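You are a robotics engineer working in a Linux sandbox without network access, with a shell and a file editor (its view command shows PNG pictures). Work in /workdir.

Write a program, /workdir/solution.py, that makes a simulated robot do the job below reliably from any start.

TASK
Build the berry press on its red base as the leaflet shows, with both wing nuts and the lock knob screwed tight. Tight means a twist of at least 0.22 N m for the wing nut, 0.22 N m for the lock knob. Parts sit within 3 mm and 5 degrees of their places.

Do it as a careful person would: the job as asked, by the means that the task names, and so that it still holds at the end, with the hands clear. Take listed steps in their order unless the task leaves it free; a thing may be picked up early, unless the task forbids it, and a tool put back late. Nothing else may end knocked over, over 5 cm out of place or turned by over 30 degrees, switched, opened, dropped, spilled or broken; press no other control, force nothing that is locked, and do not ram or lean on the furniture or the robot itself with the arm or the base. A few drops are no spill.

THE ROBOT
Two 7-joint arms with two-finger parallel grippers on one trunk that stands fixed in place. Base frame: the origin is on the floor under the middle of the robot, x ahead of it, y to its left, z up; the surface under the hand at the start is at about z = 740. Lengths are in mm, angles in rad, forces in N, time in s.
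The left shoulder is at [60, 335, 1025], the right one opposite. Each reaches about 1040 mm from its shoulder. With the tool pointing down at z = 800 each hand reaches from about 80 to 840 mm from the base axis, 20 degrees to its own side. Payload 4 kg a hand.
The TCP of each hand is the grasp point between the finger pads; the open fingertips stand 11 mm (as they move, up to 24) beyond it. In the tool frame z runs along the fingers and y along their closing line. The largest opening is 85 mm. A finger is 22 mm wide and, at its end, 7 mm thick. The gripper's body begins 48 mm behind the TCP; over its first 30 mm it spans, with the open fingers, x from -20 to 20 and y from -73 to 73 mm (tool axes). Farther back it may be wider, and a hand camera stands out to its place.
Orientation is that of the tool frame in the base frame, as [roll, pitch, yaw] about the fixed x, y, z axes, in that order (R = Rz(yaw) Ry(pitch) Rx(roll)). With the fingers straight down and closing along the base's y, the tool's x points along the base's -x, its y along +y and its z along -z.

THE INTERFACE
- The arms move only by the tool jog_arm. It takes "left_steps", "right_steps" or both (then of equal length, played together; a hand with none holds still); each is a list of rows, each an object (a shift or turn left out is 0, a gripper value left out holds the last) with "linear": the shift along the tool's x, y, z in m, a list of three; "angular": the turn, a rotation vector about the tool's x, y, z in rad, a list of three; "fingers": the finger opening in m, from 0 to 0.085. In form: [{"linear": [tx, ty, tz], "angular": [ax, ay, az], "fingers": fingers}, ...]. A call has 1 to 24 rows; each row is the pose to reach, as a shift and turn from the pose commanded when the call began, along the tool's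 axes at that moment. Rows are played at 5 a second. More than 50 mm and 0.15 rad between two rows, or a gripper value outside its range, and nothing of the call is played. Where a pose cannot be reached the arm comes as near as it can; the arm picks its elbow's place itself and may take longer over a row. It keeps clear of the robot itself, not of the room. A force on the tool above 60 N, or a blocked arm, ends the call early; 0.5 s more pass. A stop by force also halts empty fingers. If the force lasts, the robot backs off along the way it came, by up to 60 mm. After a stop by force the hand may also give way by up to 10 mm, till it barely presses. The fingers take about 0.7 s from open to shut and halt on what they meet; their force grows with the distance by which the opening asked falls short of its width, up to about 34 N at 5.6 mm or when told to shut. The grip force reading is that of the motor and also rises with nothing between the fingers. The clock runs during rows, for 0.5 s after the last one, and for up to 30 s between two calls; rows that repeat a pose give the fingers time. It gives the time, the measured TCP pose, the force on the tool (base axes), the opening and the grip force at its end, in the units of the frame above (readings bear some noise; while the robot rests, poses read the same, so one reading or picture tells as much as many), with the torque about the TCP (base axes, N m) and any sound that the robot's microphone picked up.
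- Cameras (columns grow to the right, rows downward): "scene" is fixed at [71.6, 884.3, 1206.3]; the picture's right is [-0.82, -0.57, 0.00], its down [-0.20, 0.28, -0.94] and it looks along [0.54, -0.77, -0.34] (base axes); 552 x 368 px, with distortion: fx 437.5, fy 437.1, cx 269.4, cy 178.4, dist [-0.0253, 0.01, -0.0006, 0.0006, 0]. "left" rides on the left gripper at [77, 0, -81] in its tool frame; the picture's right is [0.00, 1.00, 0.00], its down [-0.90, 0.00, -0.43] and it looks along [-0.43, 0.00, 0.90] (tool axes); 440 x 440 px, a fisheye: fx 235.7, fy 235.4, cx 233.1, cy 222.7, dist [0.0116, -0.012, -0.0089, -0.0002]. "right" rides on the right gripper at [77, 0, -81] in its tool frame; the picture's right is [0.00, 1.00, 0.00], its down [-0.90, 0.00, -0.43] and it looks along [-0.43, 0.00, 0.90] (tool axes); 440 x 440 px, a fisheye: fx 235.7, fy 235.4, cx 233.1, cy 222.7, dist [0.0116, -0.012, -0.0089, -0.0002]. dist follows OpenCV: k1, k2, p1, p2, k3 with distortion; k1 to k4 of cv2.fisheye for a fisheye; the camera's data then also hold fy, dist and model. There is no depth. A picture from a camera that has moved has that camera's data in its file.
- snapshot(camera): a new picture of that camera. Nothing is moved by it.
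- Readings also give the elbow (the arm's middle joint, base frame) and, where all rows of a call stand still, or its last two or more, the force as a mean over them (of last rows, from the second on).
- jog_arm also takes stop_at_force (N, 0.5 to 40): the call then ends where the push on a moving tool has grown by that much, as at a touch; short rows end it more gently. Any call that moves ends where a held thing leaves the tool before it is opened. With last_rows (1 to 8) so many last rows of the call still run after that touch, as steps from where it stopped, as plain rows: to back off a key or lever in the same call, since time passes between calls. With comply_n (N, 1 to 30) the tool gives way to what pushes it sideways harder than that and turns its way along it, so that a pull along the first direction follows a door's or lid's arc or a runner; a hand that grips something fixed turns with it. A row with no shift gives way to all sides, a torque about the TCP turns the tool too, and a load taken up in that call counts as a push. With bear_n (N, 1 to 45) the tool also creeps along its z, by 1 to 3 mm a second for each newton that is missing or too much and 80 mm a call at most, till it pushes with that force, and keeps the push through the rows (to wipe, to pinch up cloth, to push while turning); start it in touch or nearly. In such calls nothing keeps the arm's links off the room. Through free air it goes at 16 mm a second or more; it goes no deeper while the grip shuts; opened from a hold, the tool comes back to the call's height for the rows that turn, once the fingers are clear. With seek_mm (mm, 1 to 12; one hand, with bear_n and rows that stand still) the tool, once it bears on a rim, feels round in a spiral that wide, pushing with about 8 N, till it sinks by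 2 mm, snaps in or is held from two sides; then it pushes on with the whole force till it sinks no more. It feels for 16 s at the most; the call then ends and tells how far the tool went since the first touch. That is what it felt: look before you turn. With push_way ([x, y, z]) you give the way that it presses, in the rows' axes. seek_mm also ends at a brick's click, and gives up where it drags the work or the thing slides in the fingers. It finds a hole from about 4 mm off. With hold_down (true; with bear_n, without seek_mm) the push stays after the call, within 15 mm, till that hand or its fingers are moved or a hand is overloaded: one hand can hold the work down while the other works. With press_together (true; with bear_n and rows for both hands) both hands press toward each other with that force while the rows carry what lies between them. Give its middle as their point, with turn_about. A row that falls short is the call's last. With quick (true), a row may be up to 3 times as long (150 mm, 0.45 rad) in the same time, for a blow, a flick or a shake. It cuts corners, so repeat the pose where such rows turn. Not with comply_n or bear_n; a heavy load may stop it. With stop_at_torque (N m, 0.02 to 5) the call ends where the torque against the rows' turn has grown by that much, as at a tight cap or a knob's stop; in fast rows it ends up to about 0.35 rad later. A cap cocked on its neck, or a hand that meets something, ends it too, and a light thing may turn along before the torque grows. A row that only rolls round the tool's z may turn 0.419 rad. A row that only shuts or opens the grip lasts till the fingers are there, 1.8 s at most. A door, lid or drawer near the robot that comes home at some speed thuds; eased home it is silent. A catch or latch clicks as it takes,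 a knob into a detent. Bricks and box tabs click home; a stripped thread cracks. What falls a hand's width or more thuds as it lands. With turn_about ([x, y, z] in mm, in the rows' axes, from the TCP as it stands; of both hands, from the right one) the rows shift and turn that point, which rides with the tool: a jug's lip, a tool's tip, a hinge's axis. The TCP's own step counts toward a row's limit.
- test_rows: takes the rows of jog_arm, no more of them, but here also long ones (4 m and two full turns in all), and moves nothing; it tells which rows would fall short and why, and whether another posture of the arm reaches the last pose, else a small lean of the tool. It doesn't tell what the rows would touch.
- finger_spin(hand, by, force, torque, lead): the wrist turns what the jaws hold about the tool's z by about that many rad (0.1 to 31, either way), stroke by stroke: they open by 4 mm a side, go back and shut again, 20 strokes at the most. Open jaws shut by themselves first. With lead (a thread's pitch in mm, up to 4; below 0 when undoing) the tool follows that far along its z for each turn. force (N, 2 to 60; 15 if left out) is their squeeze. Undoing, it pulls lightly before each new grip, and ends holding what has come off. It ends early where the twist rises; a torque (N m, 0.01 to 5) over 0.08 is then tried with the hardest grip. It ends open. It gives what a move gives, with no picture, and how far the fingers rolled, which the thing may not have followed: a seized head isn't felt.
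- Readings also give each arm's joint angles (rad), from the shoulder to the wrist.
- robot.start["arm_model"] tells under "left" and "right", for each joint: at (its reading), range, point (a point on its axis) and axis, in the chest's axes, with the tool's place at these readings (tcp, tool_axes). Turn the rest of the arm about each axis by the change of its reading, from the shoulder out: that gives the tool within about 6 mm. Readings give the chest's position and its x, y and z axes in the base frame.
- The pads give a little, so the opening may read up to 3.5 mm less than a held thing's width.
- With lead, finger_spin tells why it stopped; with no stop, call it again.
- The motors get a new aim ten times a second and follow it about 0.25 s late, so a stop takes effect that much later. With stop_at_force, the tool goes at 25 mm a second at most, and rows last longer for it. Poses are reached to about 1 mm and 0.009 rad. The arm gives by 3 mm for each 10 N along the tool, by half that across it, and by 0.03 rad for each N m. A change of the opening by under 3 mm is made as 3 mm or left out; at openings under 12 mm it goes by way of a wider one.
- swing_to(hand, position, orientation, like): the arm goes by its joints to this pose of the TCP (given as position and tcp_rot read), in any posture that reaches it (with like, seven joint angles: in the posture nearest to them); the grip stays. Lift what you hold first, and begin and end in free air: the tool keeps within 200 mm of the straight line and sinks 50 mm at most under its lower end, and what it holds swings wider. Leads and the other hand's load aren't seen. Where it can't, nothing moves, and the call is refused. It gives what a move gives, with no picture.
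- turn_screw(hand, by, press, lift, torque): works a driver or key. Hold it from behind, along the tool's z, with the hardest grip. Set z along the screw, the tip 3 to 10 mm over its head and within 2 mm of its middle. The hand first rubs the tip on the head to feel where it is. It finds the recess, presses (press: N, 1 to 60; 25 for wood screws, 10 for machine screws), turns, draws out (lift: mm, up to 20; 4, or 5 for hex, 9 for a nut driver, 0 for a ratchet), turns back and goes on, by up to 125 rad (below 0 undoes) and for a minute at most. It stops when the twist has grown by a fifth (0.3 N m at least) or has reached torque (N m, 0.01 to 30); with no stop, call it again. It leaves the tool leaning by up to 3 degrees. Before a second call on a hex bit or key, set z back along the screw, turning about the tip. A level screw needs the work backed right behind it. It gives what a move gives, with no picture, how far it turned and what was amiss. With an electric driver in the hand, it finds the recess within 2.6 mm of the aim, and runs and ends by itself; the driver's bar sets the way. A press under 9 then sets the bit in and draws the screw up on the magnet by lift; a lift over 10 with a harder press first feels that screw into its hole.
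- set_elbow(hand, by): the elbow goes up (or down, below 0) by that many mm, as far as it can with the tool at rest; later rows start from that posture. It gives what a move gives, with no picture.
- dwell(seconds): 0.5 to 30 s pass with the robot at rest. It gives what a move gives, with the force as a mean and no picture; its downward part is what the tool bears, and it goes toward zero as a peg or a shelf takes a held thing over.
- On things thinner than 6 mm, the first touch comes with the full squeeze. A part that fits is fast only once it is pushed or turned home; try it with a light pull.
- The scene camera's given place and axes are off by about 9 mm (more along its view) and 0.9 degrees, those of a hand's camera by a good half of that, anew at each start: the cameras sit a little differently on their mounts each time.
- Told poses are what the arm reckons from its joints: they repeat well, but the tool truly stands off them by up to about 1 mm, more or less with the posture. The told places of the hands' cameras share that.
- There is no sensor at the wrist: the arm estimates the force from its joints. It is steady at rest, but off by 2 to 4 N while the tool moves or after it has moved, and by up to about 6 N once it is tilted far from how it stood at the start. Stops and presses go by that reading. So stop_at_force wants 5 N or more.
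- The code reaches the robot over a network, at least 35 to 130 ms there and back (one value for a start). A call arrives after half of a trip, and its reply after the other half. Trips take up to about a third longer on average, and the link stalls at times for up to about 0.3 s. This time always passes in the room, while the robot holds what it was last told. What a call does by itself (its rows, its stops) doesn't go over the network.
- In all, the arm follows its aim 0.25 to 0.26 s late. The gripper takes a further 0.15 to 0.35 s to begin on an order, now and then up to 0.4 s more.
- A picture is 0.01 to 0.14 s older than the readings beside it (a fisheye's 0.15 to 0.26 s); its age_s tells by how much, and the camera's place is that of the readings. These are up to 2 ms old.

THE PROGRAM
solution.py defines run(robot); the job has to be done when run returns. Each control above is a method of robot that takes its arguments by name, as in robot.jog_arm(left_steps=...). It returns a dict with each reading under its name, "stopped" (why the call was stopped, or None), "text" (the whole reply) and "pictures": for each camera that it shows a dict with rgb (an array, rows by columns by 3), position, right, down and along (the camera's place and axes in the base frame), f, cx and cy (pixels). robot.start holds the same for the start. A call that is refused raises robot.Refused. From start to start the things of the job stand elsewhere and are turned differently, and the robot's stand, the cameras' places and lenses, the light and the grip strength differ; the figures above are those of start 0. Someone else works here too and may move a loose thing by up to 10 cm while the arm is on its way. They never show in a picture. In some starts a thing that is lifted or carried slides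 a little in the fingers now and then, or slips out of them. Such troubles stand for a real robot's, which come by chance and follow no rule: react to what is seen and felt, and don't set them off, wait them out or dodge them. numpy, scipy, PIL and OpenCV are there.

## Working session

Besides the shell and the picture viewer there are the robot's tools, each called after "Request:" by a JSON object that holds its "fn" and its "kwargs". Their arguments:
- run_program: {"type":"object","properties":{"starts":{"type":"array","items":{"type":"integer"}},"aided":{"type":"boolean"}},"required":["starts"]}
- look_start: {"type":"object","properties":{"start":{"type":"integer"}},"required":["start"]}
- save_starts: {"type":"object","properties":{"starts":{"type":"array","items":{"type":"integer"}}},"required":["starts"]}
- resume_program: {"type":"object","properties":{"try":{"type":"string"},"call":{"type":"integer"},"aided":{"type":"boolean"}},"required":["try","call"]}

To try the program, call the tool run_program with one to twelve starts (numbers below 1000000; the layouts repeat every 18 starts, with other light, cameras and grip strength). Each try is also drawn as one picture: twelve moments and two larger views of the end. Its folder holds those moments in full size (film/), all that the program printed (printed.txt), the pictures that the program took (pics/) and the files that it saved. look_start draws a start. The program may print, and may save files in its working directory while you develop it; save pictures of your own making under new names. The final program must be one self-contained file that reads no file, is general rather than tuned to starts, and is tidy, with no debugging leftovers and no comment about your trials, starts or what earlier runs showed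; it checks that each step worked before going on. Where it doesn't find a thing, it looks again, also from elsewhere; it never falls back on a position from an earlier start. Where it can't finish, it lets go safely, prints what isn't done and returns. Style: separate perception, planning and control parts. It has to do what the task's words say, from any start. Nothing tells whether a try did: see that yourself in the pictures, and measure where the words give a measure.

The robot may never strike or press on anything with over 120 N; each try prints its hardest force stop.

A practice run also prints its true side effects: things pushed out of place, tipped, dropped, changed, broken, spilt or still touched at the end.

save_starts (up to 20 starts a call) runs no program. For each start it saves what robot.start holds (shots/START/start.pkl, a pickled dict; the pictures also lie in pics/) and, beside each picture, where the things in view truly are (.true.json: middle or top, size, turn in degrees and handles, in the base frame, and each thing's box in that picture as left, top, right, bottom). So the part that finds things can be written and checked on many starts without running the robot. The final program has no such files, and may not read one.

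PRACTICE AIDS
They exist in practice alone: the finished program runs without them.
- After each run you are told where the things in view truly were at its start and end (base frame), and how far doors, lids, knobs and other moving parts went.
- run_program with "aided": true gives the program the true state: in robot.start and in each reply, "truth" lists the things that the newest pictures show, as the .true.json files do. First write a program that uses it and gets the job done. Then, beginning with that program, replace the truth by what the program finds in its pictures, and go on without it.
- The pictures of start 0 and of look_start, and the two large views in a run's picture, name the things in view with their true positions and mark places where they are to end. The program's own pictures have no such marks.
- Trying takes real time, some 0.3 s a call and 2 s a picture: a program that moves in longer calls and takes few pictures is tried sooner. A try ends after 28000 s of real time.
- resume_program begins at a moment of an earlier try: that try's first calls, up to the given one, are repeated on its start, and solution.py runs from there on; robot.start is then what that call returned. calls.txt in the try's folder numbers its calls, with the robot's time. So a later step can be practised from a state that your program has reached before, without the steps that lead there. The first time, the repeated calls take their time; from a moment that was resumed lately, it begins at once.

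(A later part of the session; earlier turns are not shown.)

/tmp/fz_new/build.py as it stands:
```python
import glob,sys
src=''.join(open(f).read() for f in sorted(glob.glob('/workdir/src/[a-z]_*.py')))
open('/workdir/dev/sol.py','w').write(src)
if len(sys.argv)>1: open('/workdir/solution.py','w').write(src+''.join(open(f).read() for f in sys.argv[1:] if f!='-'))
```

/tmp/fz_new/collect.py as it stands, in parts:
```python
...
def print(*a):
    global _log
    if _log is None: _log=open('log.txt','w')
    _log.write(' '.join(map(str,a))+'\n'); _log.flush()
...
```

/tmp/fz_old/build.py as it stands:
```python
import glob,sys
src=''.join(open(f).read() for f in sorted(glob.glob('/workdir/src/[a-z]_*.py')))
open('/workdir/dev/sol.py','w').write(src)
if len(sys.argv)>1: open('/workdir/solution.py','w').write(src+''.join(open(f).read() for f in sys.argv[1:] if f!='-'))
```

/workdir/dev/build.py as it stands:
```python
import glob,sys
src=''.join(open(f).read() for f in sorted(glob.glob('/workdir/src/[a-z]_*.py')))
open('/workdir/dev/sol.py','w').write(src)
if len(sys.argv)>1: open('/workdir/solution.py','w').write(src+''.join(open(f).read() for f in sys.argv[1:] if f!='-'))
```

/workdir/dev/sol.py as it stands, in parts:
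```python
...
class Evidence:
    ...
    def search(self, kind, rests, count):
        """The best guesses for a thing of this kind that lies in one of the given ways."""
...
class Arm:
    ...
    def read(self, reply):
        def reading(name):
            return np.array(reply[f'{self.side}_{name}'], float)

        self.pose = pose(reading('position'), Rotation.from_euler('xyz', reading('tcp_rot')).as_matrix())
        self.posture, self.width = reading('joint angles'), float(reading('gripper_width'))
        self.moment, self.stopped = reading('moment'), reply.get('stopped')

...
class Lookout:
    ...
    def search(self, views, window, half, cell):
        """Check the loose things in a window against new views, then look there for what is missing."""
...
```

Request:
{"fn": "run_program", "kwargs": {"starts": [4044,4045,4046,4047,4049,4050,4051,4053,4055,4056,4059,4060], "aided": false}}

```text
start 4044: the program ran to its end; ended at 1841 s after 1102 calls; force stops 0; side effects: none; picture: runs/026_start4044/film.png
truly, at the start (base frame, mm): berry press base middle [705.0, 143.0, 849.0], turned 178.0 degrees; oak stave middle [526.0, 615.0, 746.0], turned 11.0 degrees; oak stave middle [491.0, 237.0, 746.0], turned 77.0 degrees; oak stave middle [638.0, 535.0, 746.0], turned -21.0 degrees; oak stave middle [672.0, 496.0, 752.0], turned -82.0 degrees; oak stave middle [849.0, 502.0, 746.0], turned 113.0 degrees; oak stave middle [712.0, 212.0, 746.0], turned 24.0 degrees; oak stave middle [780.0, 483.0, 751.0], turned -136.0 degrees; oak stave middle [819.0, 377.0, 751.0], turned 180.0 degrees; basket hoop middle [500.0, 375.0, 751.0], turned -85.0 degrees; sieve sleeve middle [496.0, 89.0, 802.0], turned 124.0 degrees; wooden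 plunger middle [765.0, -68.0, 804.0], turned -156.0 degrees; press crossbar middle [524.0, -295.0, 789.0], turned -95.0 degrees; press handle middle [594.0, -64.0, 749.0], turned -88.0 degrees; wing nut middle [587.0, -352.0, 749.0], turned 34.0 degrees; wing nut middle [517.0, -43.0, 749.0], turned 65.0 degrees
truly, at the end (base frame, mm): berry press base middle [705.0, 143.0, 849.0], turned 178.0 degrees; oak stave middle [663.0, 93.0, 837.0], turned 42.0 degrees; oak stave middle [666.0, 173.0, 837.0], turned -47.0 degrees; oak stave middle [648.0, 134.0, 837.0], turned -2.0 degrees; oak stave middle [747.0, 170.0, 837.0], turned -137.0 degrees; oak stave middle [761.0, 130.0, 837.0], turned -2.0 degrees; oak stave middle [744.0, 90.0, 837.0], turned 134.0 degrees; oak stave middle [703.0, 75.0, 837.0], turned -92.0 degrees; oak stave middle [707.0, 188.0, 837.0], turned -92.0 degrees; basket hoop middle [704.0, 132.0, 886.0], turned 48.0 degrees; sieve sleeve middle [704.0, 132.0, 842.0], turned 161.0 degrees; wooden plunger middle [703.0, 132.0, 844.0], turned -146.0 degrees; press crossbar middle [706.0, 133.0, 963.0], turned -2.0 degrees; press handle middle [705.0, 132.0, 993.0], turned -2.0 degrees; wing nut middle [599.0, 135.0, 958.0], turned 72.0 degrees; wing nut middle [811.0, 128.0, 958.0], turned -7.0 degrees
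stave has swung in hand | turns 6.2 | turns 6.3 | turns 6.6 | 1841s

start 4045: the program ran to its end; ended at 1769 s after 1059 calls; force stops 0; side effects: none; picture: runs/026_start4045/film.png
truly, at the start (base frame, mm): berry press base middle [613.0, -30.0, 849.0], turned -90.0 degrees; oak stave middle [483.0, 439.0, 746.0], turned -105.0 degrees; oak stave middle [752.0, 14.0, 746.0], turned -157.0 degrees; oak stave middle [688.0, 132.0, 746.0], turned 177.0 degrees; oak stave middle [806.0, 124.0, 746.0], turned -58.0 degrees; oak stave middle [501.0, 391.0, 746.0], turned -176.0 degrees; oak stave middle [664.0, 456.0, 746.0], turned -140.0 degrees; oak stave middle [441.0, 318.0, 746.0], turned -12.0 degrees; oak stave middle [414.0, 237.0, 746.0], turned -153.0 degrees; basket hoop middle [533.0, 188.0, 751.0], turned -93.0 degrees; sieve sleeve middle [700.0, -302.0, 802.0], turned -142.0 degrees; wooden plunger middle [768.0, -458.0, 804.0], turned -84.0 degrees; press crossbar middle [442.0, -103.0, 789.0], turned -97.0 degrees; press handle middle [767.0, -138.0, 749.0], turned 83.0 degrees; wing nut middle [610.0, -477.0, 749.0], turned -161.0 degrees; wing nut middle [542.0, -195.0, 749.0], turned -92.0 degrees
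truly, at the end (base frame, mm): berry press base middle [614.0, -30.0, 849.0], turned -90.0 degrees; oak stave middle [682.0, -30.0, 837.0], turned 0.0 degrees; oak stave middle [625.0, 26.0, 837.0], turned -90.0 degrees; oak stave middle [585.0, -71.0, 837.0], turned 45.0 degrees; oak stave middle [585.0, 10.0, 837.0], turned -45.0 degrees; oak stave middle [568.0, -30.0, 837.0], turned 0.0 degrees; oak stave middle [625.0, -87.0, 837.0], turned 90.0 degrees; basket hoop middle [625.0, -31.0, 886.0], turned -95.0 degrees; sieve sleeve middle [625.0, -30.0, 842.0], turned -112.0 degrees; wooden plunger middle [625.0, -30.0, 844.0], turned -50.0 degrees; press crossbar middle [624.0, -30.0, 963.0], turned 90.0 degrees; press handle middle [624.0, -30.0, 993.0], turned 90.0 degrees; wing nut middle [625.0, 76.0, 958.0], turned 66.0 degrees; wing nut middle [625.0, -136.0, 958.0], turned 42.0 degrees; lock knob middle [624.0, -30.0, 1017.0], turned -5.0 degrees; crossbar rest middle [475.0, -320.0, 753.0], turned -90.0 degrees
hoop is not where it was | turns 6.2 | turns 6.2 | turns 6.6 | 1769s

start 4046: the program ran to its end; ended at 2355 s after 1311 calls; force stops 0; side effects: none; picture: runs/026_start4046/film.png
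truly, at the start (base frame, mm): berry press base middle [627.0, -89.0, 849.0], turned -89.0 degrees; oak stave middle [464.0, 444.0, 746.0], turned -12.0 degrees; oak stave middle [586.0, 381.0, 746.0], turned -151.0 degrees; oak stave middle [718.0, 322.0, 746.0], turned -165.0 degrees; oak stave middle [473.0, -58.0, 746.0], turned 80.0 degrees; oak stave middle [816.0, 148.0, 746.0], turned 169.0 degrees; oak stave middle [556.0, 84.0, 746.0], turned 90.0 degrees; oak stave middle [839.0, 295.0, 746.0], turned -47.0 degrees; oak stave middle [671.0, 67.0, 746.0], turned 123.0 degrees; basket hoop middle [528.0, 200.0, 751.0], turned 172.0 degrees; sieve sleeve middle [713.0, -286.0, 802.0], turned -17.0 degrees; wooden plunger middle [782.0, -432.0, 804.0], turned 33.0 degrees; press crossbar middle [385.0, -271.0, 755.0], turned 93.0 degrees; press handle middle [663.0, -566.0, 749.0], turned 22.0 degrees; wing nut middle [786.0, -96.0, 749.0], turned -71.0 degrees; wing nut middle [659.0, -397.0, 749.0], turned -175.0 degrees
truly, at the end (base frame, mm): berry press base middle [627.0, -89.0, 849.0], turned -89.0 degrees; oak stave middle [582.0, -90.0, 837.0], turned 1.0 degrees; oak stave middle [598.0, -49.0, 837.0], turned -45.0 degrees; oak stave middle [599.0, -130.0, 837.0], turned -134.0 degrees; oak stave middle [678.0, -48.0, 837.0], turned -134.0 degrees; oak stave middle [638.0, -32.0, 837.0], turned 91.0 degrees; basket hoop middle [639.0, -89.0, 886.0], turned 135.0 degrees; sieve sleeve middle [639.0, -89.0, 842.0], turned -61.0 degrees; wooden plunger middle [638.0, -89.0, 844.0], turned 67.0 degrees; press crossbar middle [639.0, -89.0, 963.0], turned -90.0 degrees; press handle middle [639.0, -89.0, 993.0], turned 90.0 degrees; wing nut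 middle [638.0, 17.0, 958.0], turned -90.0 degrees; wing nut middle [640.0, -195.0, 958.0], turned 137.0 degrees; lock knob middle [639.0, -89.0, 1017.0], turned -109.0 degrees
stave did not come up | SLIP | sleeve does not go in | sleeve does not go in | turns 6.2 | wing nut is not seated | turns 6.2 | turns 6.6 | 2355s

start 4047: the program ran to its end; ended at 1752 s after 1023 calls; force stops 0; side effects: none; picture: runs/026_start4047/film.png
truly, at the start (base frame, mm): berry press base middle [613.0, 20.0, 849.0], turned -90.0 degrees; oak stave middle [711.0, 462.0, 746.0], turned 139.0 degrees; oak stave middle [804.0, 191.0, 746.0], turned -74.0 degrees; oak stave middle [556.0, 41.0, 746.0], turned -15.0 degrees; oak stave middle [647.0, 165.0, 746.0], turned 114.0 degrees; oak stave middle [496.0, 378.0, 746.0], turned 14.0 degrees; oak stave middle [603.0, 420.0, 746.0], turned 30.0 degrees; oak stave middle [419.0, 138.0, 746.0], turned 172.0 degrees; oak stave middle [729.0, 182.0, 797.0], turned -162.0 degrees; basket hoop middle [520.0, 270.0, 751.0], turned -90.0 degrees; sieve sleeve middle [893.0, -283.0, 802.0], turned -77.0 degrees; wooden plunger middle [704.0, -441.0, 804.0], turned 69.0 degrees; press crossbar middle [496.0, -387.0, 794.0], turned -76.0 degrees; press handle middle [714.0, -205.0, 749.0], turned 127.0 degrees; wing nut middle [777.0, 68.0, 749.0], turned 49.0 degrees; wing nut middle [627.0, -315.0, 749.0], turned -54.0 degrees
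truly, at the end (base frame, mm): berry press base middle [613.0, 20.0, 849.0], turned -90.0 degrees; oak stave middle [665.0, -20.0, 837.0], turned -45.0 degrees; oak stave middle [682.0, 20.0, 837.0], turned 180.0 degrees; oak stave middle [625.0, -37.0, 837.0], turned 90.0 degrees; oak stave middle [584.0, -20.0, 837.0], turned 45.0 degrees; oak stave middle [625.0, 77.0, 837.0], turned -90.0 degrees; oak stave middle [585.0, 60.0, 837.0], turned -45.0 degrees; oak stave middle [568.0, 20.0, 837.0], turned -1.0 degrees; oak stave middle [665.0, 60.0, 837.0], turned -135.0 degrees; basket hoop middle [624.0, 19.0, 886.0], turned -74.0 degrees; sieve sleeve middle [625.0, 20.0, 842.0], turned -74.0 degrees; wooden plunger middle [624.0, 20.0, 844.0], turned 112.0 degrees; press crossbar middle [624.0, 19.0, 963.0], turned 90.0 degrees; press handle middle [624.0, 20.0, 993.0], turned -90.0 degrees; wing nut middle [625.0, -86.0, 958.0], turned 44.0 degrees; wing nut middle [625.0, 126.0, 958.0], turned 84.0 degrees
turns 6.2 | turns 6.2 | turns 6.6 | 1752s

start 4049: the program ran to its end; ended at 1922 s after 1099 calls; force stops 0; side effects: none; picture: runs/026_start4049/film.png
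truly, at the start (base frame, mm): berry press base middle [528.0, -10.0, 849.0], turned -88.0 degrees; oak stave middle [809.0, 150.0, 746.0], turned 69.0 degrees; oak stave middle [699.0, 14.0, 746.0], turned -74.0 degrees; oak stave middle [500.0, 437.0, 746.0], turned 107.0 degrees; oak stave middle [848.0, 373.0, 746.0], turned 80.0 degrees; oak stave middle [689.0, 18.0, 758.0], turned -82.0 degrees; oak stave middle [676.0, 137.0, 746.0], turned -145.0 degrees; oak stave middle [567.0, 337.0, 746.0], turned -110.0 degrees; oak stave middle [648.0, 372.0, 753.0], turned -94.0 degrees; basket hoop middle [501.0, 213.0, 751.0], turned -95.0 degrees; sieve sleeve middle [755.0, -197.0, 802.0], turned 30.0 degrees; wooden plunger middle [775.0, -469.0, 804.0], turned 22.0 degrees; press crossbar middle [521.0, -314.0, 789.0], turned 13.0 degrees; press handle middle [799.0, 4.0, 749.0], turned -100.0 degrees; wing nut middle [750.0, -372.0, 749.0], turned 99.0 degrees; wing nut middle [542.0, -551.0, 749.0], turned 90.0 degrees
truly, at the end (base frame, mm): berry press base middle [528.0, -10.0, 849.0], turned -88.0 degrees; oak stave middle [497.0, 29.0, 837.0], turned -43.0 degrees; oak stave middle [482.0, -12.0, 837.0], turned 2.0 degrees; oak stave middle [500.0, -52.0, 837.0], turned 47.0 degrees; oak stave middle [596.0, -8.0, 837.0], turned 2.0 degrees; oak stave middle [541.0, -67.0, 837.0], turned 92.0 degrees; oak stave middle [581.0, -49.0, 837.0], turned 137.0 degrees; oak stave middle [578.0, 31.0, 837.0], turned 47.0 degrees; basket hoop middle [538.0, -10.0, 886.0], turned 42.0 degrees; sieve sleeve middle [539.0, -10.0, 842.0], turned 26.0 degrees; wooden plunger middle [540.0, -10.0, 844.0], turned 72.0 degrees; press crossbar middle [539.0,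 -9.0, 963.0], turned 92.0 degrees; press handle middle [539.0, -9.0, 993.0], turned -88.0 degrees; wing nut middle [543.0, -116.0, 958.0], turned 138.0 degrees; wing nut middle [535.0, 96.0, 958.0], turned 92.0 degrees; lock knob middle [539.0, -9.0, 1017.0], turned -48.0 degrees
grasp of stave failed | halted on way (None) | stave needs another grasp | something is in way at stave | turns 6.2 | turns 6.2 | turns 6.9 | 1922s

start 4050: the program ran to its end; ended at 1805 s after 1025 calls; force stops 0; side effects: none; picture: runs/026_start4050/film.png
truly, at the start (base frame, mm): berry press base middle [619.0, 11.0, 849.0], turned -88.0 degrees; oak stave middle [621.0, 185.0, 746.0], turned 109.0 degrees; oak stave middle [579.0, 440.0, 746.0], turned 46.0 degrees; oak stave middle [458.0, 89.0, 746.0], turned -40.0 degrees; oak stave middle [780.0, 59.0, 746.0], turned 141.0 degrees; oak stave middle [660.0, 477.0, 797.0], turned -85.0 degrees; oak stave middle [728.0, 405.0, 751.0], turned -90.0 degrees; oak stave middle [823.0, 216.0, 746.0], turned 47.0 degrees; oak stave middle [888.0, 408.0, 746.0], turned -43.0 degrees; basket hoop middle [514.0, 274.0, 751.0], turned -76.0 degrees; sieve sleeve middle [767.0, -182.0, 802.0], turned 173.0 degrees; wooden plunger middle [833.0, -310.0, 804.0], turned -80.0 degrees; press crossbar middle [516.0, -372.0, 789.0], turned 71.0 degrees; press handle middle [628.0, -238.0, 749.0], turned -82.0 degrees; wing nut middle [725.0, -383.0, 749.0], turned 160.0 degrees; wing nut middle [755.0, -456.0, 749.0], turned 52.0 degrees
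truly, at the end (base frame, mm): berry press base middle [619.0, 11.0, 849.0], turned -88.0 degrees; oak stave middle [687.0, 13.0, 837.0], turned 2.0 degrees; oak stave middle [591.0, -30.0, 837.0], turned 47.0 degrees; oak stave middle [573.0, 10.0, 837.0], turned 1.0 degrees; oak stave middle [670.0, 53.0, 837.0], turned 47.0 degrees; oak stave middle [632.0, -45.0, 837.0], turned -88.0 degrees; oak stave middle [628.0, 69.0, 837.0], turned -88.0 degrees; oak stave middle [672.0, -27.0, 837.0], turned -43.0 degrees; oak stave middle [589.0, 51.0, 837.0], turned -43.0 degrees; basket hoop middle [630.0, 12.0, 886.0], turned -119.0 degrees; sieve sleeve middle [631.0, 11.0, 842.0], turned -169.0 degrees; wooden plunger middle [630.0, 10.0, 844.0], turned -49.0 degrees; press crossbar middle [630.0, 11.0, 963.0], turned -89.0 degrees; press handle middle [630.0, 11.0, 993.0], turned -89.0 degrees; wing nut middle [627.0, 118.0, 958.0], turned 87.0 degrees; wing nut middle [633.0, -94.0, 958.0], turned 43.0 degrees
plunger did not come up | turns 6.2 | turns 6.2 | turns 6.9 | 1805s

start 4051: the program ran to its end; ended at 1752 s after 1032 calls; force stops 0; side effects: none; picture: runs/026_start4051/film.png
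truly, at the start (base frame, mm): berry press base middle [628.0, 1.0, 849.0], turned 0.0 degrees; oak stave middle [430.0, 110.0, 746.0], turned -19.0 degrees; oak stave middle [592.0, 162.0, 746.0], turned 98.0 degrees; oak stave middle [466.0, 455.0, 746.0], turned -45.0 degrees; oak stave middle [558.0, 229.0, 769.0], turned 179.0 degrees; oak stave middle [785.0, 186.0, 746.0], turned 125.0 degrees; oak stave middle [775.0, 441.0, 746.0], turned -149.0 degrees; oak stave middle [623.0, 539.0, 746.0], turned 49.0 degrees; oak stave middle [593.0, 418.0, 746.0], turned 85.0 degrees; basket hoop middle [527.0, 283.0, 751.0], turned -91.0 degrees; sieve sleeve middle [751.0, -161.0, 802.0], turned 92.0 degrees; wooden plunger middle [839.0, -323.0, 804.0], turned 46.0 degrees; press crossbar middle [470.0, -217.0, 797.0], turned -89.0 degrees; press handle middle [604.0, -235.0, 749.0], turned -62.0 degrees; wing nut middle [727.0, -352.0, 749.0], turned -25.0 degrees; wing nut middle [589.0, -379.0, 749.0], turned 122.0 degrees
truly, at the end (base frame, mm): berry press base middle [628.0, 1.0, 849.0], turned 0.0 degrees; oak stave middle [668.0, -27.0, 837.0], turned -45.0 degrees; oak stave middle [627.0, 69.0, 837.0], turned -90.0 degrees; oak stave middle [628.0, -44.0, 837.0], turned 90.0 degrees; oak stave middle [571.0, 13.0, 837.0], turned 0.0 degrees; oak stave middle [668.0, 53.0, 837.0], turned 45.0 degrees; oak stave middle [588.0, -28.0, 837.0], turned 45.0 degrees; oak stave middle [587.0, 53.0, 837.0], turned -45.0 degrees; oak stave middle [684.0, 13.0, 837.0], turned -180.0 degrees; basket hoop middle [627.0, 13.0, 886.0], turned -135.0 degrees; sieve sleeve middle [627.0, 12.0, 842.0], turned 124.0 degrees; wooden plunger middle [626.0, 13.0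, 844.0], turned 70.0 degrees; press crossbar middle [627.0, 12.0, 963.0], turned -180.0 degrees; press handle middle [626.0, 12.0, 993.0], turned -180.0 degrees; wing nut middle [522.0, 12.0, 958.0], turned 99.0 degrees; wing nut middle [734.0, 14.0, 958.0], turned 134.0 degrees
turns 6.2 | turns 6.3 | grasp of handle failed | turns 6.6 | 1752s

start 4053: the program ran to its end; ended at 1852 s after 1077 calls; force stops 0; side effects: none; picture: runs/026_start4053/film.png
truly, at the start (base frame, mm): berry press base middle [613.0, -30.0, 849.0], turned -90.0 degrees; oak stave middle [604.0, 462.0, 746.0], turned 118.0 degrees; oak stave middle [490.0, 353.0, 746.0], turned 74.0 degrees; oak stave middle [439.0, 43.0, 746.0], turned 108.0 degrees; oak stave middle [850.0, 302.0, 746.0], turned 160.0 degrees; oak stave middle [754.0, 46.0, 746.0], turned -139.0 degrees; oak stave middle [659.0, 135.0, 751.0], turned 90.0 degrees; oak stave middle [740.0, -47.0, 746.0], turned -126.0 degrees; oak stave middle [487.0, -27.0, 746.0], turned 141.0 degrees; basket hoop middle [507.0, 198.0, 751.0], turned 90.0 degrees; sieve sleeve middle [869.0, -280.0, 802.0], turned -156.0 degrees; wooden plunger middle [720.0, -406.0, 804.0], turned -106.0 degrees; press crossbar middle [493.0, -312.0, 799.0], turned -88.0 degrees; press handle middle [582.0, -241.0, 749.0], turned -90.0 degrees; wing nut middle [700.0, -237.0, 749.0], turned -33.0 degrees; wing nut middle [640.0, -314.0, 749.0], turned -31.0 degrees
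truly, at the end (base frame, mm): berry press base middle [613.0, -30.0, 849.0], turned -90.0 degrees; oak stave middle [585.0, -71.0, 837.0], turned 45.0 degrees; oak stave middle [625.0, 27.0, 837.0], turned -90.0 degrees; oak stave middle [665.0, 10.0, 837.0], turned 45.0 degrees; oak stave middle [625.0, -87.0, 837.0], turned 90.0 degrees; oak stave middle [585.0, 10.0, 837.0], turned 135.0 degrees; oak stave middle [568.0, -30.0, 837.0], turned 0.0 degrees; basket hoop middle [625.0, -30.0, 886.0], turned -105.0 degrees; sieve sleeve middle [626.0, -30.0, 842.0], turned -111.0 degrees; wooden plunger middle [627.0, -30.0, 844.0], turned -67.0 degrees; press crossbar middle [625.0, -31.0, 963.0], turned 90.0 degrees; press handle middle [625.0, -30.0, 993.0], turned -90.0 degrees; wing nut middle [625.0, -136.0, 958.0], turned 44.0 degrees; wing nut middle [625.0, 76.0, 958.0], turned 3.0 degrees; lock knob middle [625.0, -31.0, 1017.0], turned -34.0 degrees
grasp of sleeve failed | turns 6.2 | turns 6.3 | turns 6.6 | 1852s

start 4055: the program ran to its end; ended at 2059 s after 1148 calls; force stops 0; side effects: none; picture: runs/026_start4055/film.png
truly, at the start (base frame, mm): berry press base middle [574.0, -16.0, 849.0], turned 177.0 degrees; oak stave middle [699.0, 173.0, 746.0], turned 40.0 degrees; oak stave middle [744.0, 42.0, 746.0], turned 18.0 degrees; oak stave middle [632.0, 448.0, 746.0], turned -83.0 degrees; oak stave middle [876.0, 248.0, 746.0], turned 27.0 degrees; oak stave middle [583.0, 330.0, 760.0], turned 36.0 degrees; oak stave middle [723.0, 117.0, 746.0], turned -119.0 degrees; oak stave middle [618.0, 182.0, 746.0], turned 83.0 degrees; oak stave middle [746.0, -102.0, 746.0], turned 146.0 degrees; basket hoop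 middle [497.0, 269.0, 751.0], turned 171.0 degrees; sieve sleeve middle [762.0, -242.0, 802.0], turned 116.0 degrees; wooden plunger middle [666.0, -468.0, 804.0], turned -99.0 degrees; press crossbar middle [449.0, -275.0, 799.0], turned -82.0 degrees; press handle middle [631.0, -214.0, 749.0], turned -108.0 degrees; wing nut middle [655.0, -336.0, 749.0], turned 16.0 degrees; wing nut middle [536.0, -332.0, 749.0], turned 149.0 degrees
truly, at the end (base frame, mm): berry press base middle [574.0, -16.0, 849.0], turned 177.0 degrees; oak stave middle [531.0, -66.0, 837.0], turned 42.0 degrees; oak stave middle [576.0, 29.0, 837.0], turned 87.0 degrees; oak stave middle [616.0, 10.0, 837.0], turned 43.0 degrees; oak stave middle [535.0, 15.0, 837.0], turned -48.0 degrees; oak stave middle [611.0, -70.0, 837.0], turned 132.0 degrees; oak stave middle [517.0, -25.0, 837.0], turned -3.0 degrees; oak stave middle [630.0, -31.0, 837.0], turned 178.0 degrees; oak stave middle [571.0, -85.0, 837.0], turned 87.0 degrees; basket hoop middle [573.0, -28.0, 886.0], turned 84.0 degrees; sieve sleeve middle [573.0, -28.0, 842.0], turned 152.0 degrees; wooden plunger middle [574.0, -29.0, 844.0], turned 4.0 degrees; press crossbar middle [574.0, -29.0, 963.0], turned 177.0 degrees; press handle middle [574.0, -28.0, 993.0], turned -3.0 degrees; wing nut middle [468.0, -23.0, 958.0], turned 154.0 degrees; wing nut middle [679.0, -33.0, 958.0], turned 132.0 degrees
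stave needs another grasp | stave is not where it was | stave does not go in | turns 6.2 | turns 6.2 | turns 6.9 | 2059s

start 4056: the program ran to its end; ended at 1914 s after 1117 calls; force stops 0; side effects: none; picture: runs/026_start4056/film.png
truly, at the start (base frame, mm): berry press base middle [664.0, -64.0, 849.0], turned 15.0 degrees; oak stave middle [851.0, 290.0, 746.0], turned -44.0 degrees; oak stave middle [554.0, 164.0, 763.0], turned 6.0 degrees; oak stave middle [718.0, 372.0, 746.0], turned 138.0 degrees; oak stave middle [623.0, 320.0, 797.0], turned -93.0 degrees; oak stave middle [542.0, 457.0, 746.0], turned 56.0 degrees; oak stave middle [830.0, 160.0, 746.0], turned -80.0 degrees; oak stave middle [756.0, 341.0, 754.0], turned -44.0 degrees; oak stave middle [813.0, 179.0, 758.0], turned 95.0 degrees; basket hoop middle [521.0, 159.0, 751.0], turned -94.0 degrees; sieve sleeve middle [721.0, -288.0, 802.0], turned -167.0 degrees; wooden plunger middle [778.0, -413.0, 804.0], turned -163.0 degrees; press crossbar middle [459.0, -246.0, 793.0], turned -99.0 degrees; press handle middle [592.0, -300.0, 749.0], turned 108.0 degrees; wing nut middle [540.0, -493.0, 749.0], turned -14.0 degrees; wing nut middle [726.0, -500.0, 749.0], turned -1.0 degrees
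truly, at the end (base frame, mm): berry press base middle [664.0, -64.0, 849.0], turned 15.0 degrees; oak stave middle [690.0, -4.0, 837.0], turned 60.0 degrees; oak stave middle [710.0, -82.0, 837.0], turned -30.0 degrees; oak stave middle [612.0, -24.0, 837.0], turned -31.0 degrees; oak stave middle [646.0, 3.0, 837.0], turned -75.0 degrees; oak stave middle [632.0, -102.0, 837.0], turned -120.0 degrees; oak stave middle [716.0, -38.0, 837.0], turned 15.0 degrees; oak stave middle [606.0, -67.0, 837.0], turned -165.0 degrees; oak stave middle [675.0, -108.0, 837.0], turned -75.0 degrees; basket hoop middle [660.0, -52.0, 886.0], turned -93.0 degrees; sieve sleeve middle [660.0, -53.0, 842.0], turned -167.0 degrees; wooden plunger middle [660.0, -53.0, 844.0], turned -132.0 degrees; press crossbar middle [661.0, -51.0, 963.0], turned -165.0 degrees; press handle middle [661.0, -52.0, 993.0], turned -163.0 degrees; wing nut middle [763.0, -26.0, 958.0], turned 150.0 degrees; wing nut middle [558.0, -79.0, 958.0], turned 146.0 degrees
something is in way at stave | stave did not come up | stave did not come up | turns 6.2 | turns 6.2 | SLIP | turns 6.6 | 1914s

start 4059: the program ran to its end; ended at 1687 s after 961 calls; force stops 0; side effects: none; picture: runs/026_start4059/film.png
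truly, at the start (base frame, mm): berry press base middle [675.0, 88.0, 849.0], turned -179.0 degrees; oak stave middle [490.0, 480.0, 746.0], turned 84.0 degrees; oak stave middle [577.0, 547.0, 746.0], turned -1.0 degrees; oak stave middle [491.0, 55.0, 746.0], turned 167.0 degrees; oak stave middle [653.0, 400.0, 797.0], turned 69.0 degrees; oak stave middle [558.0, 409.0, 746.0], turned -116.0 degrees; oak stave middle [612.0, 443.0, 746.0], turned 26.0 degrees; oak stave middle [844.0, 311.0, 746.0], turned 3.0 degrees; oak stave middle [757.0, 279.0, 778.0], turned 9.0 degrees; basket hoop middle [468.0, 294.0, 751.0], turned -106.0 degrees; sieve sleeve middle [662.0, -196.0, 802.0], turned 93.0 degrees; wooden plunger middle [632.0, -372.0, 804.0], turned 93.0 degrees; press crossbar middle [475.0, -253.0, 799.0], turned -84.0 degrees; press handle middle [549.0, -163.0, 749.0], turned 88.0 degrees; wing nut middle [486.0, -88.0, 749.0], turned 14.0 degrees; wing nut middle [699.0, -86.0, 749.0], turned -41.0 degrees
truly, at the end (base frame, mm): berry press base middle [675.0, 87.0, 849.0], turned -179.0 degrees; oak stave middle [716.0, 36.0, 837.0], turned 137.0 degrees; oak stave middle [732.0, 77.0, 837.0], turned -179.0 degrees; oak stave middle [715.0, 117.0, 837.0], turned 46.0 degrees; oak stave middle [635.0, 116.0, 837.0], turned 135.0 degrees; oak stave middle [619.0, 75.0, 837.0], turned 1.0 degrees; oak stave middle [675.0, 133.0, 837.0], turned -89.0 degrees; oak stave middle [636.0, 35.0, 837.0], turned 45.0 degrees; oak stave middle [676.0, 19.0, 837.0], turned 91.0 degrees; basket hoop middle [676.0, 76.0, 886.0], turned -76.0 degrees; sieve sleeve middle [674.0, 76.0, 842.0], turned 129.0 degrees; wooden plunger middle [674.0, 76.0, 844.0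], turned 121.0 degrees; press crossbar middle [675.0, 75.0, 963.0], turned 1.0 degrees; press handle middle [675.0, 76.0, 993.0], turned -179.0 degrees; wing nut middle [569.0, 75.0, 958.0], turned -59.0 degrees; wing nut middle [781.0, 77.0, 958.0], turned 123.0 degrees
stave needs another grasp | turns 6.2 | turns 6.3 | turns 6.6 | 1687s

start 4060: the program ran to its end; ended at 1910 s after 1117 calls; force stops 0; side effects: none; picture: runs/026_start4060/film.png
truly, at the start (base frame, mm): berry press base middle [429.0, -514.0, 849.0], turned -43.0 degrees; oak stave middle [880.0, -241.0, 797.0], turned 127.0 degrees; oak stave middle [774.0, -272.0, 751.0], turned -70.0 degrees; oak stave middle [680.0, -91.0, 746.0], turned -29.0 degrees; oak stave middle [798.0, -506.0, 746.0], turned 103.0 degrees; oak stave middle [604.0, -348.0, 746.0], turned -96.0 degrees; oak stave middle [466.0, -332.0, 746.0], turned -29.0 degrees; oak stave middle [646.0, -563.0, 746.0], turned 93.0 degrees; oak stave middle [907.0, -383.0, 746.0], turned -127.0 degrees; basket hoop middle [577.0, -253.0, 751.0], turned 57.0 degrees; sieve sleeve middle [365.0, -716.0, 802.0], turned -157.0 degrees; wooden plunger middle [383.0, -903.0, 804.0], turned -144.0 degrees; press crossbar middle [125.0, -777.0, 755.0], turned -153.0 degrees; press handle middle [562.0, -673.0, 749.0], turned -171.0 degrees; wing nut middle [465.0, -810.0, 749.0], turned -63.0 degrees; wing nut middle [193.0, -893.0, 749.0], turned 169.0 degrees
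truly, at the end (base frame, mm): berry press base middle [429.0, -514.0, 849.0], turned -43.0 degrees; oak stave middle [478.0, -545.0, 837.0], turned 137.0 degrees; oak stave middle [395.0, -467.0, 837.0], turned -43.0 degrees; oak stave middle [439.0, -563.0, 837.0], turned 92.0 degrees; oak stave middle [476.0, -464.0, 837.0], turned -133.0 degrees; oak stave middle [493.0, -504.0, 837.0], turned -178.0 degrees; oak stave middle [398.0, -547.0, 837.0], turned 47.0 degrees; oak stave middle [434.0, -449.0, 837.0], turned -88.0 degrees; oak stave middle [380.0, -508.0, 837.0], turned 2.0 degrees; basket hoop middle [438.0, -506.0, 886.0], turned -95.0 degrees; sieve sleeve middle [436.0, -505.0, 842.0], turned -68.0 degrees; wooden plunger middle [437.0, -506.0, 844.0], turned 166.0 degrees; press crossbar middle [437.0, -507.0, 963.0], turned 137.0 degrees; press handle middle [437.0, -506.0, 993.0], turned 137.0 degrees; wing nut middle [514.0, -579.0, 958.0], turned 94.0 degrees; wing nut middle [359.0, -434.0, 958.0], turned -81.0 degrees
stave did not come up | stave did not come up | stave did not come up | stave did not come up | turns 6.1 | turns 6.3 | turns 6.9 | 1910s
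```

View /workdir/runs/026_start4046/film.png

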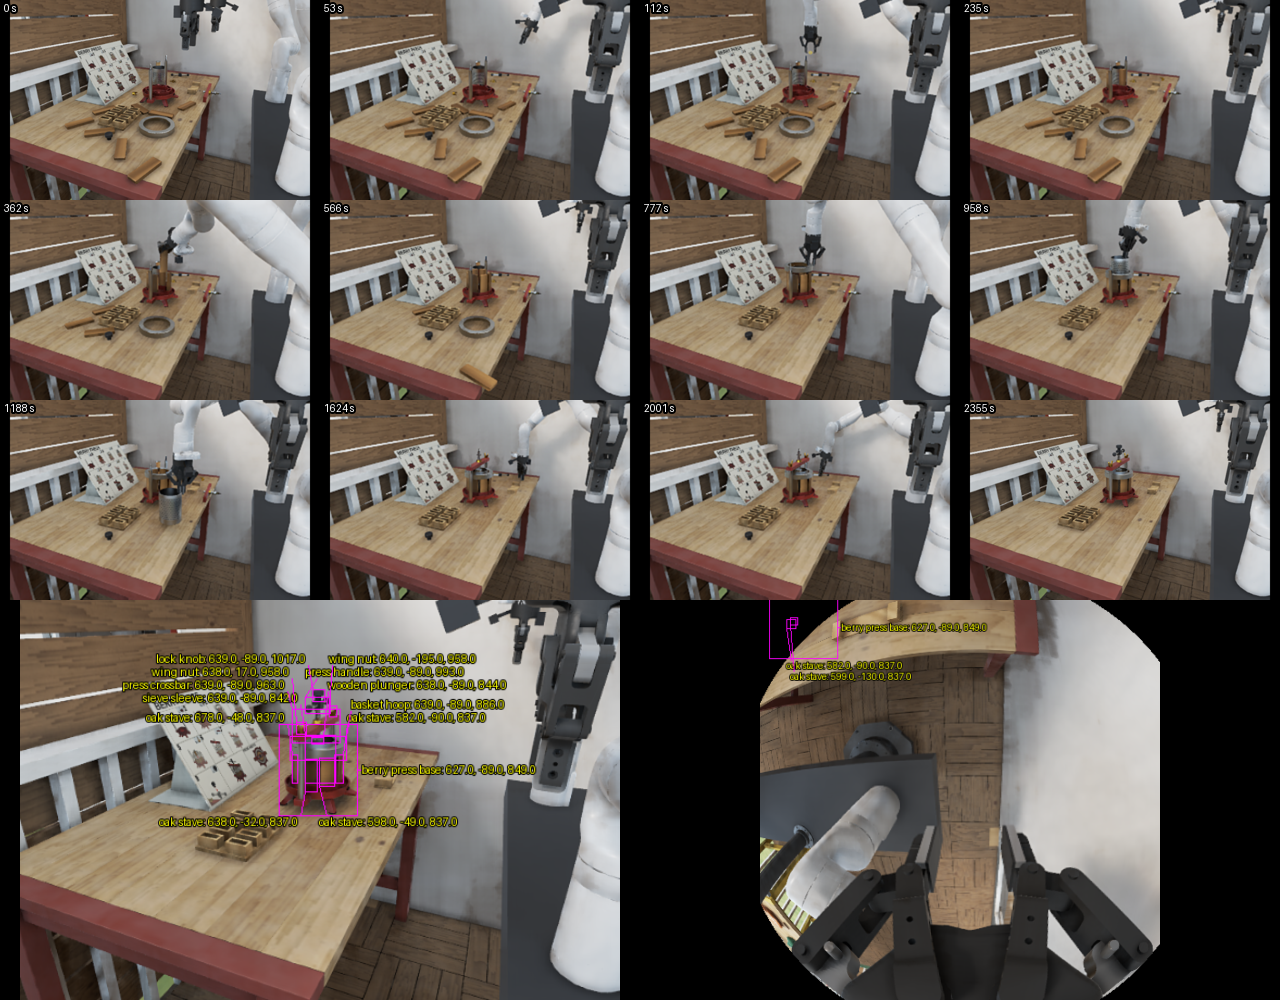

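```bash
cd /workdir; cp src/*.py /tmp/ 2>/dev/null; python3 dev/build.py - ; cp solution.py dev/solution_v10.py; awk '/FETCH sleeve/{p=1} /STATE sleeve/{print; exit} p' runs/026_start4046/log.txt | cut -c1-150; awk '/not seated/{print p3; print p2; print p1; print} {p3=p2;p2=p1;p1=$0}' runs/026_start4046/log.txt | cut -c1-170
```

```text
[522 791s] FETCH sleeve at [ 713.5 -285.9  802.5] right tilt 0 w 4.6 cost -0.1 direct True moves 2 [0. 0. 3.]
[527 803s]  confirm moved 0.4 turn 0.5 no truth
[537 816s]  in hand support 0.59 shown 0.81 moved [-0.5  0.8  0.8] turn [ 0.5 -0.   0. ] no truth
[538 818s] MISHAP halted on the way (stopped in row 4 (right hand): the held thing left the tool; the commanded pose is now the measured one)
[539 820s] SEARCH NEAR [ 687.7 -286.1 1018.5]
[548 834s]  missing {}
[548 834s] FETCH sleeve at [ 779.2 -348.1  786.5] right tilt 80 w 4.6 cost 3.3 direct True moves 2 [0. 0. 3.]
[552 841s]  confirm moved 0.9 turn 0.3 no truth
[562 852s]  in hand support 0.56 shown 0.78 moved [-2.3  4.4 -2.1] turn [-2.6  0.   0.4] no truth
[567 863s]  in hand support 0.49 shown 0.79 moved [-3.2  0.6  5.9] turn [-0.3 -2.7  0.1] no truth
[567 863s]  press support 0.71 shown 0.46 moved [-0.   1.  -0.4] at [637.9 -89. ]
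[571 885s]  SEEK 4 
[572 903s]  SEEK 4 
[575 905s]  in hand support 0.50 shown 0.75 moved [-0.6  1.3 -8.9] turn [-2.1 -0.4  0.6] no truth
[579 909s]  in hand support 0.47 shown 0.79 moved [ 2.3 -0.3  3.3] turn [ 1.1  1.8 -0.3] no truth
[579 909s]  press support 0.70 shown 0.46 moved [ 0.1 -0.2 -0.1] at [638.  -89.2]
[583 927s]  SEEK 6  it sank and bears again, or i
[584 945s]  SEEK 6 
[587 947s]  in hand support 0.59 shown 0.72 moved [ 4.2  0.6 -5.2] turn [-1.8  4.8  0.6] no truth
[591 951s]  in hand support 0.48 shown 0.76 moved [-1.9 -0.5  6.9] turn [ 3.1 -1.8 -0.9] no truth
[591 951s]  press support 0.68 shown 0.46 moved [-0.2  0.1  0. ] at [637.7 -89.1]
[596 978s]  SEEK 8 
[597 995s]  SEEK 8 
[600 997s]  in hand support 0.58 shown 0.54 moved [  5.6   0.2 -10.9] turn [-3.   6.2  1. ] no truth
[601 1001s] MISHAP the sleeve does not go in
[602 1002s] SET DOWN
[607 1015s]  in hand support 0.53 shown 0.73 moved [-5.2  0.7 10.7] turn [ 3.1 -4.6 -1.4] no truth
[609 1018s]  release at [494.7 144.4 802. ] tool tilt 15 F [1.0, -0.2, -0.2]
[615 1025s]  confirm moved 11.2 turn 3.1 no truth
[615 1025s] FETCH sleeve at [501.8 135.5 802.5] right tilt 0 w 4.6 cost 0.2 direct True moves 2 [0. 0. 3.]
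[620 1037s]  confirm moved 0.4 turn 1.6 no truth
[630 1048s]  in hand support 0.55 shown 0.77 moved [-0.3  0.4  1.3] turn [-0.3  0.5 -0. ] no truth
[634 1055s]  in hand support 0.63 shown 0.77 moved [ 0.5 -0.3 -1.1] turn [ 0.3  0.  -0. ] no truth
[634 1055s]  press support 0.72 shown 0.31 moved [ 0.3  0.  -0.1] at [638.  -89.1]
[639 1082s]  SEEK 4 
[642 1084s]  in hand support 0.66 shown 0.63 moved [-0.3 -1.8 -0.2] turn [ 2.2 -0.8  0.5] no truth
[646 1089s]  in hand support 0.59 shown 0.77 moved [ 1.   0.7 -0.3] turn [-0.6  1.   0. ] no truth
[646 1089s]  press support 0.71 shown 0.31 moved [ 0.3  0.6 -0.2] at [638.3 -88.4]
[651 1109s]  SEEK 6  it sank and bears again, or i
[652 1126s]  SEEK 6 
[655 1128s]  in hand support 0.51 shown 0.54 moved [ 3.7  0.5 -8.8] turn [-3.   2.4 -0.1] no truth
[659 1134s]  in hand support 0.58 shown 0.72 moved [-5.1  0.7  6.6] turn [ 1.1 -2.9  0. ] no truth
[659 1134s]  press support 0.69 shown 0.36 moved [-0.4 -0.5 -0. ] at [637.9 -89. ]
[664 1160s]  SEEK 8  it sank and bears again, or i
[665 1176s]  SEEK 8  it sank and bears again, or i
[668 1179s]  in hand support 0.61 shown 0.62 moved [ 5.2  2.1 -5.5] turn [-1.8  4.7  0.1] no truth
[669 1182s] MISHAP the sleeve does not go in
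[670 1184s] SET DOWN
[674 1190s]  in hand support 0.52 shown 0.80 moved [-1.1 -1.3  3.2] turn [ 2.9  0.3 -0.2] no truth
[676 1194s]  release at [495.5 144.3 803.3] tool tilt 5 F [0.5, 0.3, 0.3]
[682 1200s]  confirm moved 0.1 turn 0.0 no truth
[682 1200s] FETCH sleeve at [495.  144.3 802.5] right tilt 0 w 4.6 cost 0.2 direct True moves 2 [0. 0. 3.]
[686 1206s]  confirm moved 0.5 turn 4.4 no truth
[696 1218s]  in hand support 0.68 shown 0.77 moved [-1.3  0.1  0.8] turn [ 0.4 -0.   0. ] no truth
[700 1224s]  in hand support 0.67 shown 0.77 moved [0.  0.3 0.3] turn [-0.3  0.2  0. ] no truth
[700 1224s]  press support 0.68 shown 0.23 moved [ 1.3 -0.8 -0.1] at [639.2 -89.8]
[705 1251s]  SEEK 4 
[708 1254s]  in hand support 0.73 shown 0.60 moved [ 1.2 -1.2 -2.7] turn [1.3 0.8 0. ] no truth
[712 1259s]  in hand support 0.67 shown 0.78 moved [-0.5  1.2  1.3] turn [-0.7  0.4  0. ] no truth
[712 1259s]  press support 0.68 shown 0.23 moved [-0.1  0.1 -0.1] at [639.1 -89.7]
[719 1271s]  in hand support 0.66 shown 0.53 moved [0.4 0.4 0. ] turn [-0.9 -0.5 -0. ] no truth
[719 1271s]  release at [639.6 -90.2 848.1] tool tilt 2 F [1.1, 0.8, -1.2]
[725 1277s]  on seat support 0.79 shown 0.64 views 1 misfit 0.50 moved [ 0.1  0.4 -1.4] no truth
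[725 1277s] STATE sleeve cpu 63
[942 1654s]  on seat support 0.43 shown 1.00 views 1 misfit 5.82 moved [ 0.   2.9 -6.3] no truth
[948 1660s]  press support 0.71 shown 0.44 moved [-0.1  0.   0.1] at [639. -90.]
[948 1660s]  on seat support 0.24 shown 1.00 views 3 misfit 0.84 moved [ 1.9  1.  -2.1] no truth
[948 1660s] MISHAP the wing nut is not seated
```

```bash
cd /workdir; python3 - <<'EOF'
import glob,re
for d in sorted(glob.glob('runs/026_start*')):
    L=open(d+'/calls.log').read().splitlines()
    M=lambda l:float(re.search(r'M\[.*?, .*?, (.*?)\]',l).group(1))
    W=lambda l:re.search(r'w([\d.]+)/([\d.]+)',l).groups()
    knob=[]
    for i,l in enumerate(L):
        if 'torque: 1.2' in l:
            j=i+1
            while j+1<len(L) and ' 2 p[' in L[j+1] and j<i+3: j+=1
            knob.append((round(M(l)-M(L[j]),2),W(l)[1],'S' if 'stopped' in l else ''))
    print(d[-4:],len(knob),[k[0] for k in knob[-7:]],knob[-1][1:], 'free max',max(k[0] for k in knob[:-5]))
EOF
grep -n "torque: 0.36" runs/026_start4059/calls.log | grep stopped | head -2 | cut -c1-60
```

```text
Traceback (most recent call last):
  File "<stdin>", line 12, in <module>
IndexError: list index out of range
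```

```bash
cd /workdir; tail -32 runs/026_start4059/calls.log | cut -c1-170; cat dev/cl.sh
```

```text
930 1616.8 jog_arm {'stop_at_torque': 1.2} l 15 p[ 674.3   76.8 1035. ] F[-0.6 -2.1  0.9] M[-0.03, 0.07, -0.01] w29.6/34.7 q7 1.121 
931 1618.3 jog_arm  l 2 p[ 674.6   78.  1034.9] F[0.2 0.3 0.6] M[-0.02, 0.13, -0.03] w40.1/0.0 q7 1.122 
932 1621.9 jog_arm  l 15 p[ 673.2   74.7 1034.7] F[ 0.8  0.5 -0.2] M[-0.2, 0.27, 0.11] w40.1/0.1 q7 -0.707 
933 1623.5 jog_arm  l 2 p[ 673.2   74.6 1035. ] F[1.2 0.3 0.3] M[-0.18, 0.25, 0.13] w29.6/34.7 q7 -0.707 
934 1624.6 jog_arm  l 2 p[ 673.2   74.6 1035. ] F[1.1 0.2 0.4] M[-0.23, 0.24, 0.12] w29.6/35.0 q7 -0.707 
935 1628.2 jog_arm {'stop_at_torque': 1.2} l 15 p[ 674.1   76.8 1035. ] F[-3.1 -0.2  0.5] M[-0.13, -0.08, 0.11] w29.6/34.5 q7 1.121 
936 1629.6 jog_arm  l 2 p[ 674.9   77.2 1035.6] F[0.2 0.4 0.4] M[-0.2, 0.08, 0.07] w40.1/0.1 q7 1.112 
937 1633.2 jog_arm  l 15 p[ 673.5   74.8 1035.3] F[0.5 0.9 0. ] M[-0.22, 0.05, 0.08] w40.1/0.0 q7 -0.691 
938 1634.9 jog_arm  l 2 p[ 673.4   74.7 1035.3] F[0.5 0.9 0.2] M[-0.21, 0.04, 0.08] w30.0/34.7 q7 -0.689 
939 1635.9 jog_arm  l 2 p[ 673.4   74.7 1035.3] F[0.6 0.9 0.3] M[-0.22, 0.06, 0.08] w30.0/35.2 q7 -0.689 
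940 1639.5 jog_arm {'stop_at_torque': 1.2} l 15 p[ 674.4   76.6 1035.2] F[ 1.7 -3.4  0.6] M[-0.15, 0.49, 0.05] w30.0/34.2 q7 1.117 
941 1641.0 jog_arm  l 2 p[ 674.9   77.2 1035.6] F[ 0.7 -0.2 -0.2] M[0.0, 0.24, -0.07] w39.5/0.0 q7 1.112 
942 1644.6 jog_arm  l 15 p[ 673.5   74.5 1035.7] F[ 0.7 -0.8 -0.4] M[-0.05, 0.08, -0.04] w40.1/0.0 q7 -0.696 
943 1646.0 jog_arm  l 2 p[ 673.3   74.5 1035.6] F[ 0.3 -0.8 -0.2] M[-0.04, 0.07, -0.03] w29.6/34.7 q7 -0.698 
944 1647.1 jog_arm  l 2 p[ 673.3   74.5 1035.6] F[ 0.4 -0.6 -0.2] M[-0.02, 0.08, -0.02] w29.6/35.2 q7 -0.698 
945 1650.7 jog_arm {'stop_at_torque': 1.2} l 15 p[ 674.3   76.7 1035.7] F[-5.2  0.4  0.2] M[-0.06, -0.26, 0.36] w29.6/35.2 q7 1.11 
946 1652.2 jog_arm  l 2 p[ 675.    77.  1035.4] F[-0.7  0.5 -0.3] M[-0.12, -0.06, 0.03] w40.1/0.0 q7 1.112 
947 1656.0 jog_arm  l 15 p[ 673.7   74.3 1035.8] F[ 0.3 -0.2  0.2] M[-0.09, 0.13, -0.02] w40.1/0.1 q7 -0.698 
948 1657.6 jog_arm  l 2 p[ 673.7   74.7 1035.4] F[-2.2  1.   1.5] M[-0.19, 0.08, 0.1] w29.6/34.8 q7 -0.702 
949 1658.7 jog_arm  l 2 p[ 673.7   74.7 1035.4] F[-0.5  1.7  0. ] M[-0.36, -0.05, 0.02] w29.6/34.8 q7 -0.702 
950 1663.5 jog_arm {'stop_at_torque': 1.2} l 15 p[ 674.6   76.6 1035.5] F[-2.2 -1.1 -1.4] M[-0.25, 0.13, 0.55] w29.6/34.7 q7 1.089 
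951 1664.9 jog_arm  l 2 p[ 674.8   77.7 1035.6] F[-0.2  0.9 -1.4] M[-0.17, 0.0, 0.04] w40.1/0.0 q7 1.117 
952 1668.6 jog_arm  l 15 p[ 673.5   74.8 1034.3] F[-0.3  0.  -0.1] M[-0.07, 0.05, -0.04] w40.1/0.2 q7 -0.695 
953 1670.2 jog_arm  l 2 p[ 673.4   74.6 1035.6] F[ 0.4 -0.9 -0.1] M[0.36, 0.29, -0.09] w30.0/35.0 q7 -0.695 
954 1671.3 jog_arm  l 2 p[ 673.5   74.6 1035.6] F[-0.5  0.5  0. ] M[-0.31, -0.18, -0.08] w30.0/34.7 q7 -0.695 
955 1676.9 jog_arm {'stop_at_torque': 1.2} l 15 p[ 674.3   76.1 1035.8] F[-1.5 -2.6 -0.5] M[-0.21, 0.16, 0.49] w29.6/34.8 q7 1.098 
956 1678.3 jog_arm  l 2 p[ 675.    77.5 1035.9] F[-0.5  0.5 -0.8] M[-0.21, 0.0, -0.06] w40.1/0.0 q7 1.112 
957 1679.6 jog_arm  l 3 p[ 672.1   86.1 1078.6] F[-0.9  1.  -1.4] M[-0.27, -0.06, -0.04] w40.1/0.0 q7 1.065 
958 1680.7 dwell {'seconds': 0.5}  
959 1680.7 snapshot {'camera': 'left'}  
960 1682.0 dwell {'seconds': 0.5}  
961 1686.7 jog_arm  l 19 p[ 189.5  544.2 1095.4] F[-0.1  0.7  0.2] M[-0.18, 0.03, 0.07] w40.1/0.0 q7 0.763 
#!/bin/bash
awk -v a=${2:-0} -v b=${3:-99999} '{n=$1+0; if(n>=a&&n<=b) print}' /workdir/runs/$1/calls.log | sed -E "s/ +/ /g; s/\[ /[/g; s/ \]/]/g; s/jog_arm //; s/'//g; s/stop_at_//; s/\.( |\])/\1/g" | grep -v snapshot | cut -c1-${4:-170}
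```

```bash
cd /workdir; python3 - <<'EOF'
import glob,re
for d in sorted(glob.glob('runs/02[56]_start*')):
    L=open(d+'/calls.log').read().splitlines()
    M=lambda l:float(re.search(r'M\[.*?, .*?, (.*?)\]',l).group(1))
    W=lambda l:re.search(r'w([\d.]+)/([\d.]+)',l).groups()
    knob=[(round(M(l)-M(L[i+1]),2),W(l)[1]) for i,l in enumerate(L) if "torque': 1.2" in l]
    nut=[]
    for i,l in enumerate(L):
        if "torque': 0.36" in l and 'stopped' in l:
            j=i+1
            while j<len(L) and not(re.search(r'w([\d.]+)/',L[j]) and float(W(L[j])[0])>float(W(l)[0])+6): j+=1
            nut.append(round(max(M(L[j-1]),M(L[j-2]))-M(L[j]),2) if j<len(L) else None)
    if knob: print(d[-4:],len(knob),[k[0] for k in knob[-5:]],knob[-1][1], 'free max',max(k[0] for k in knob[:-4]),'nut',nut)
EOF
```

```text
4032 23 [-0.02, 0.06, 0.27, 0.44, 0.33] 36.0 free max 0.11 nut [0.8, 0.55]
4034 23 [0.11, 0.05, 0.24, 0.47, 0.31] 33.1 free max 0.15 nut [0.76, 0.72]
4035 23 [0.03, 0.01, 0.18, 0.33, 0.33] 31.1 free max 0.1 nut [0.8, 0.66]
4036 23 [-0.02, -0.12, 0.3, 0.37, 0.45] 43.6 free max 0.22 nut [0.78, 0.7]Traceback (most recent call last):
  File "<stdin>", line 12, in <module>
  File "<stdin>", line 4, in <lambda>
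AttributeError: 'NoneType' object has no attribute 'group'
```

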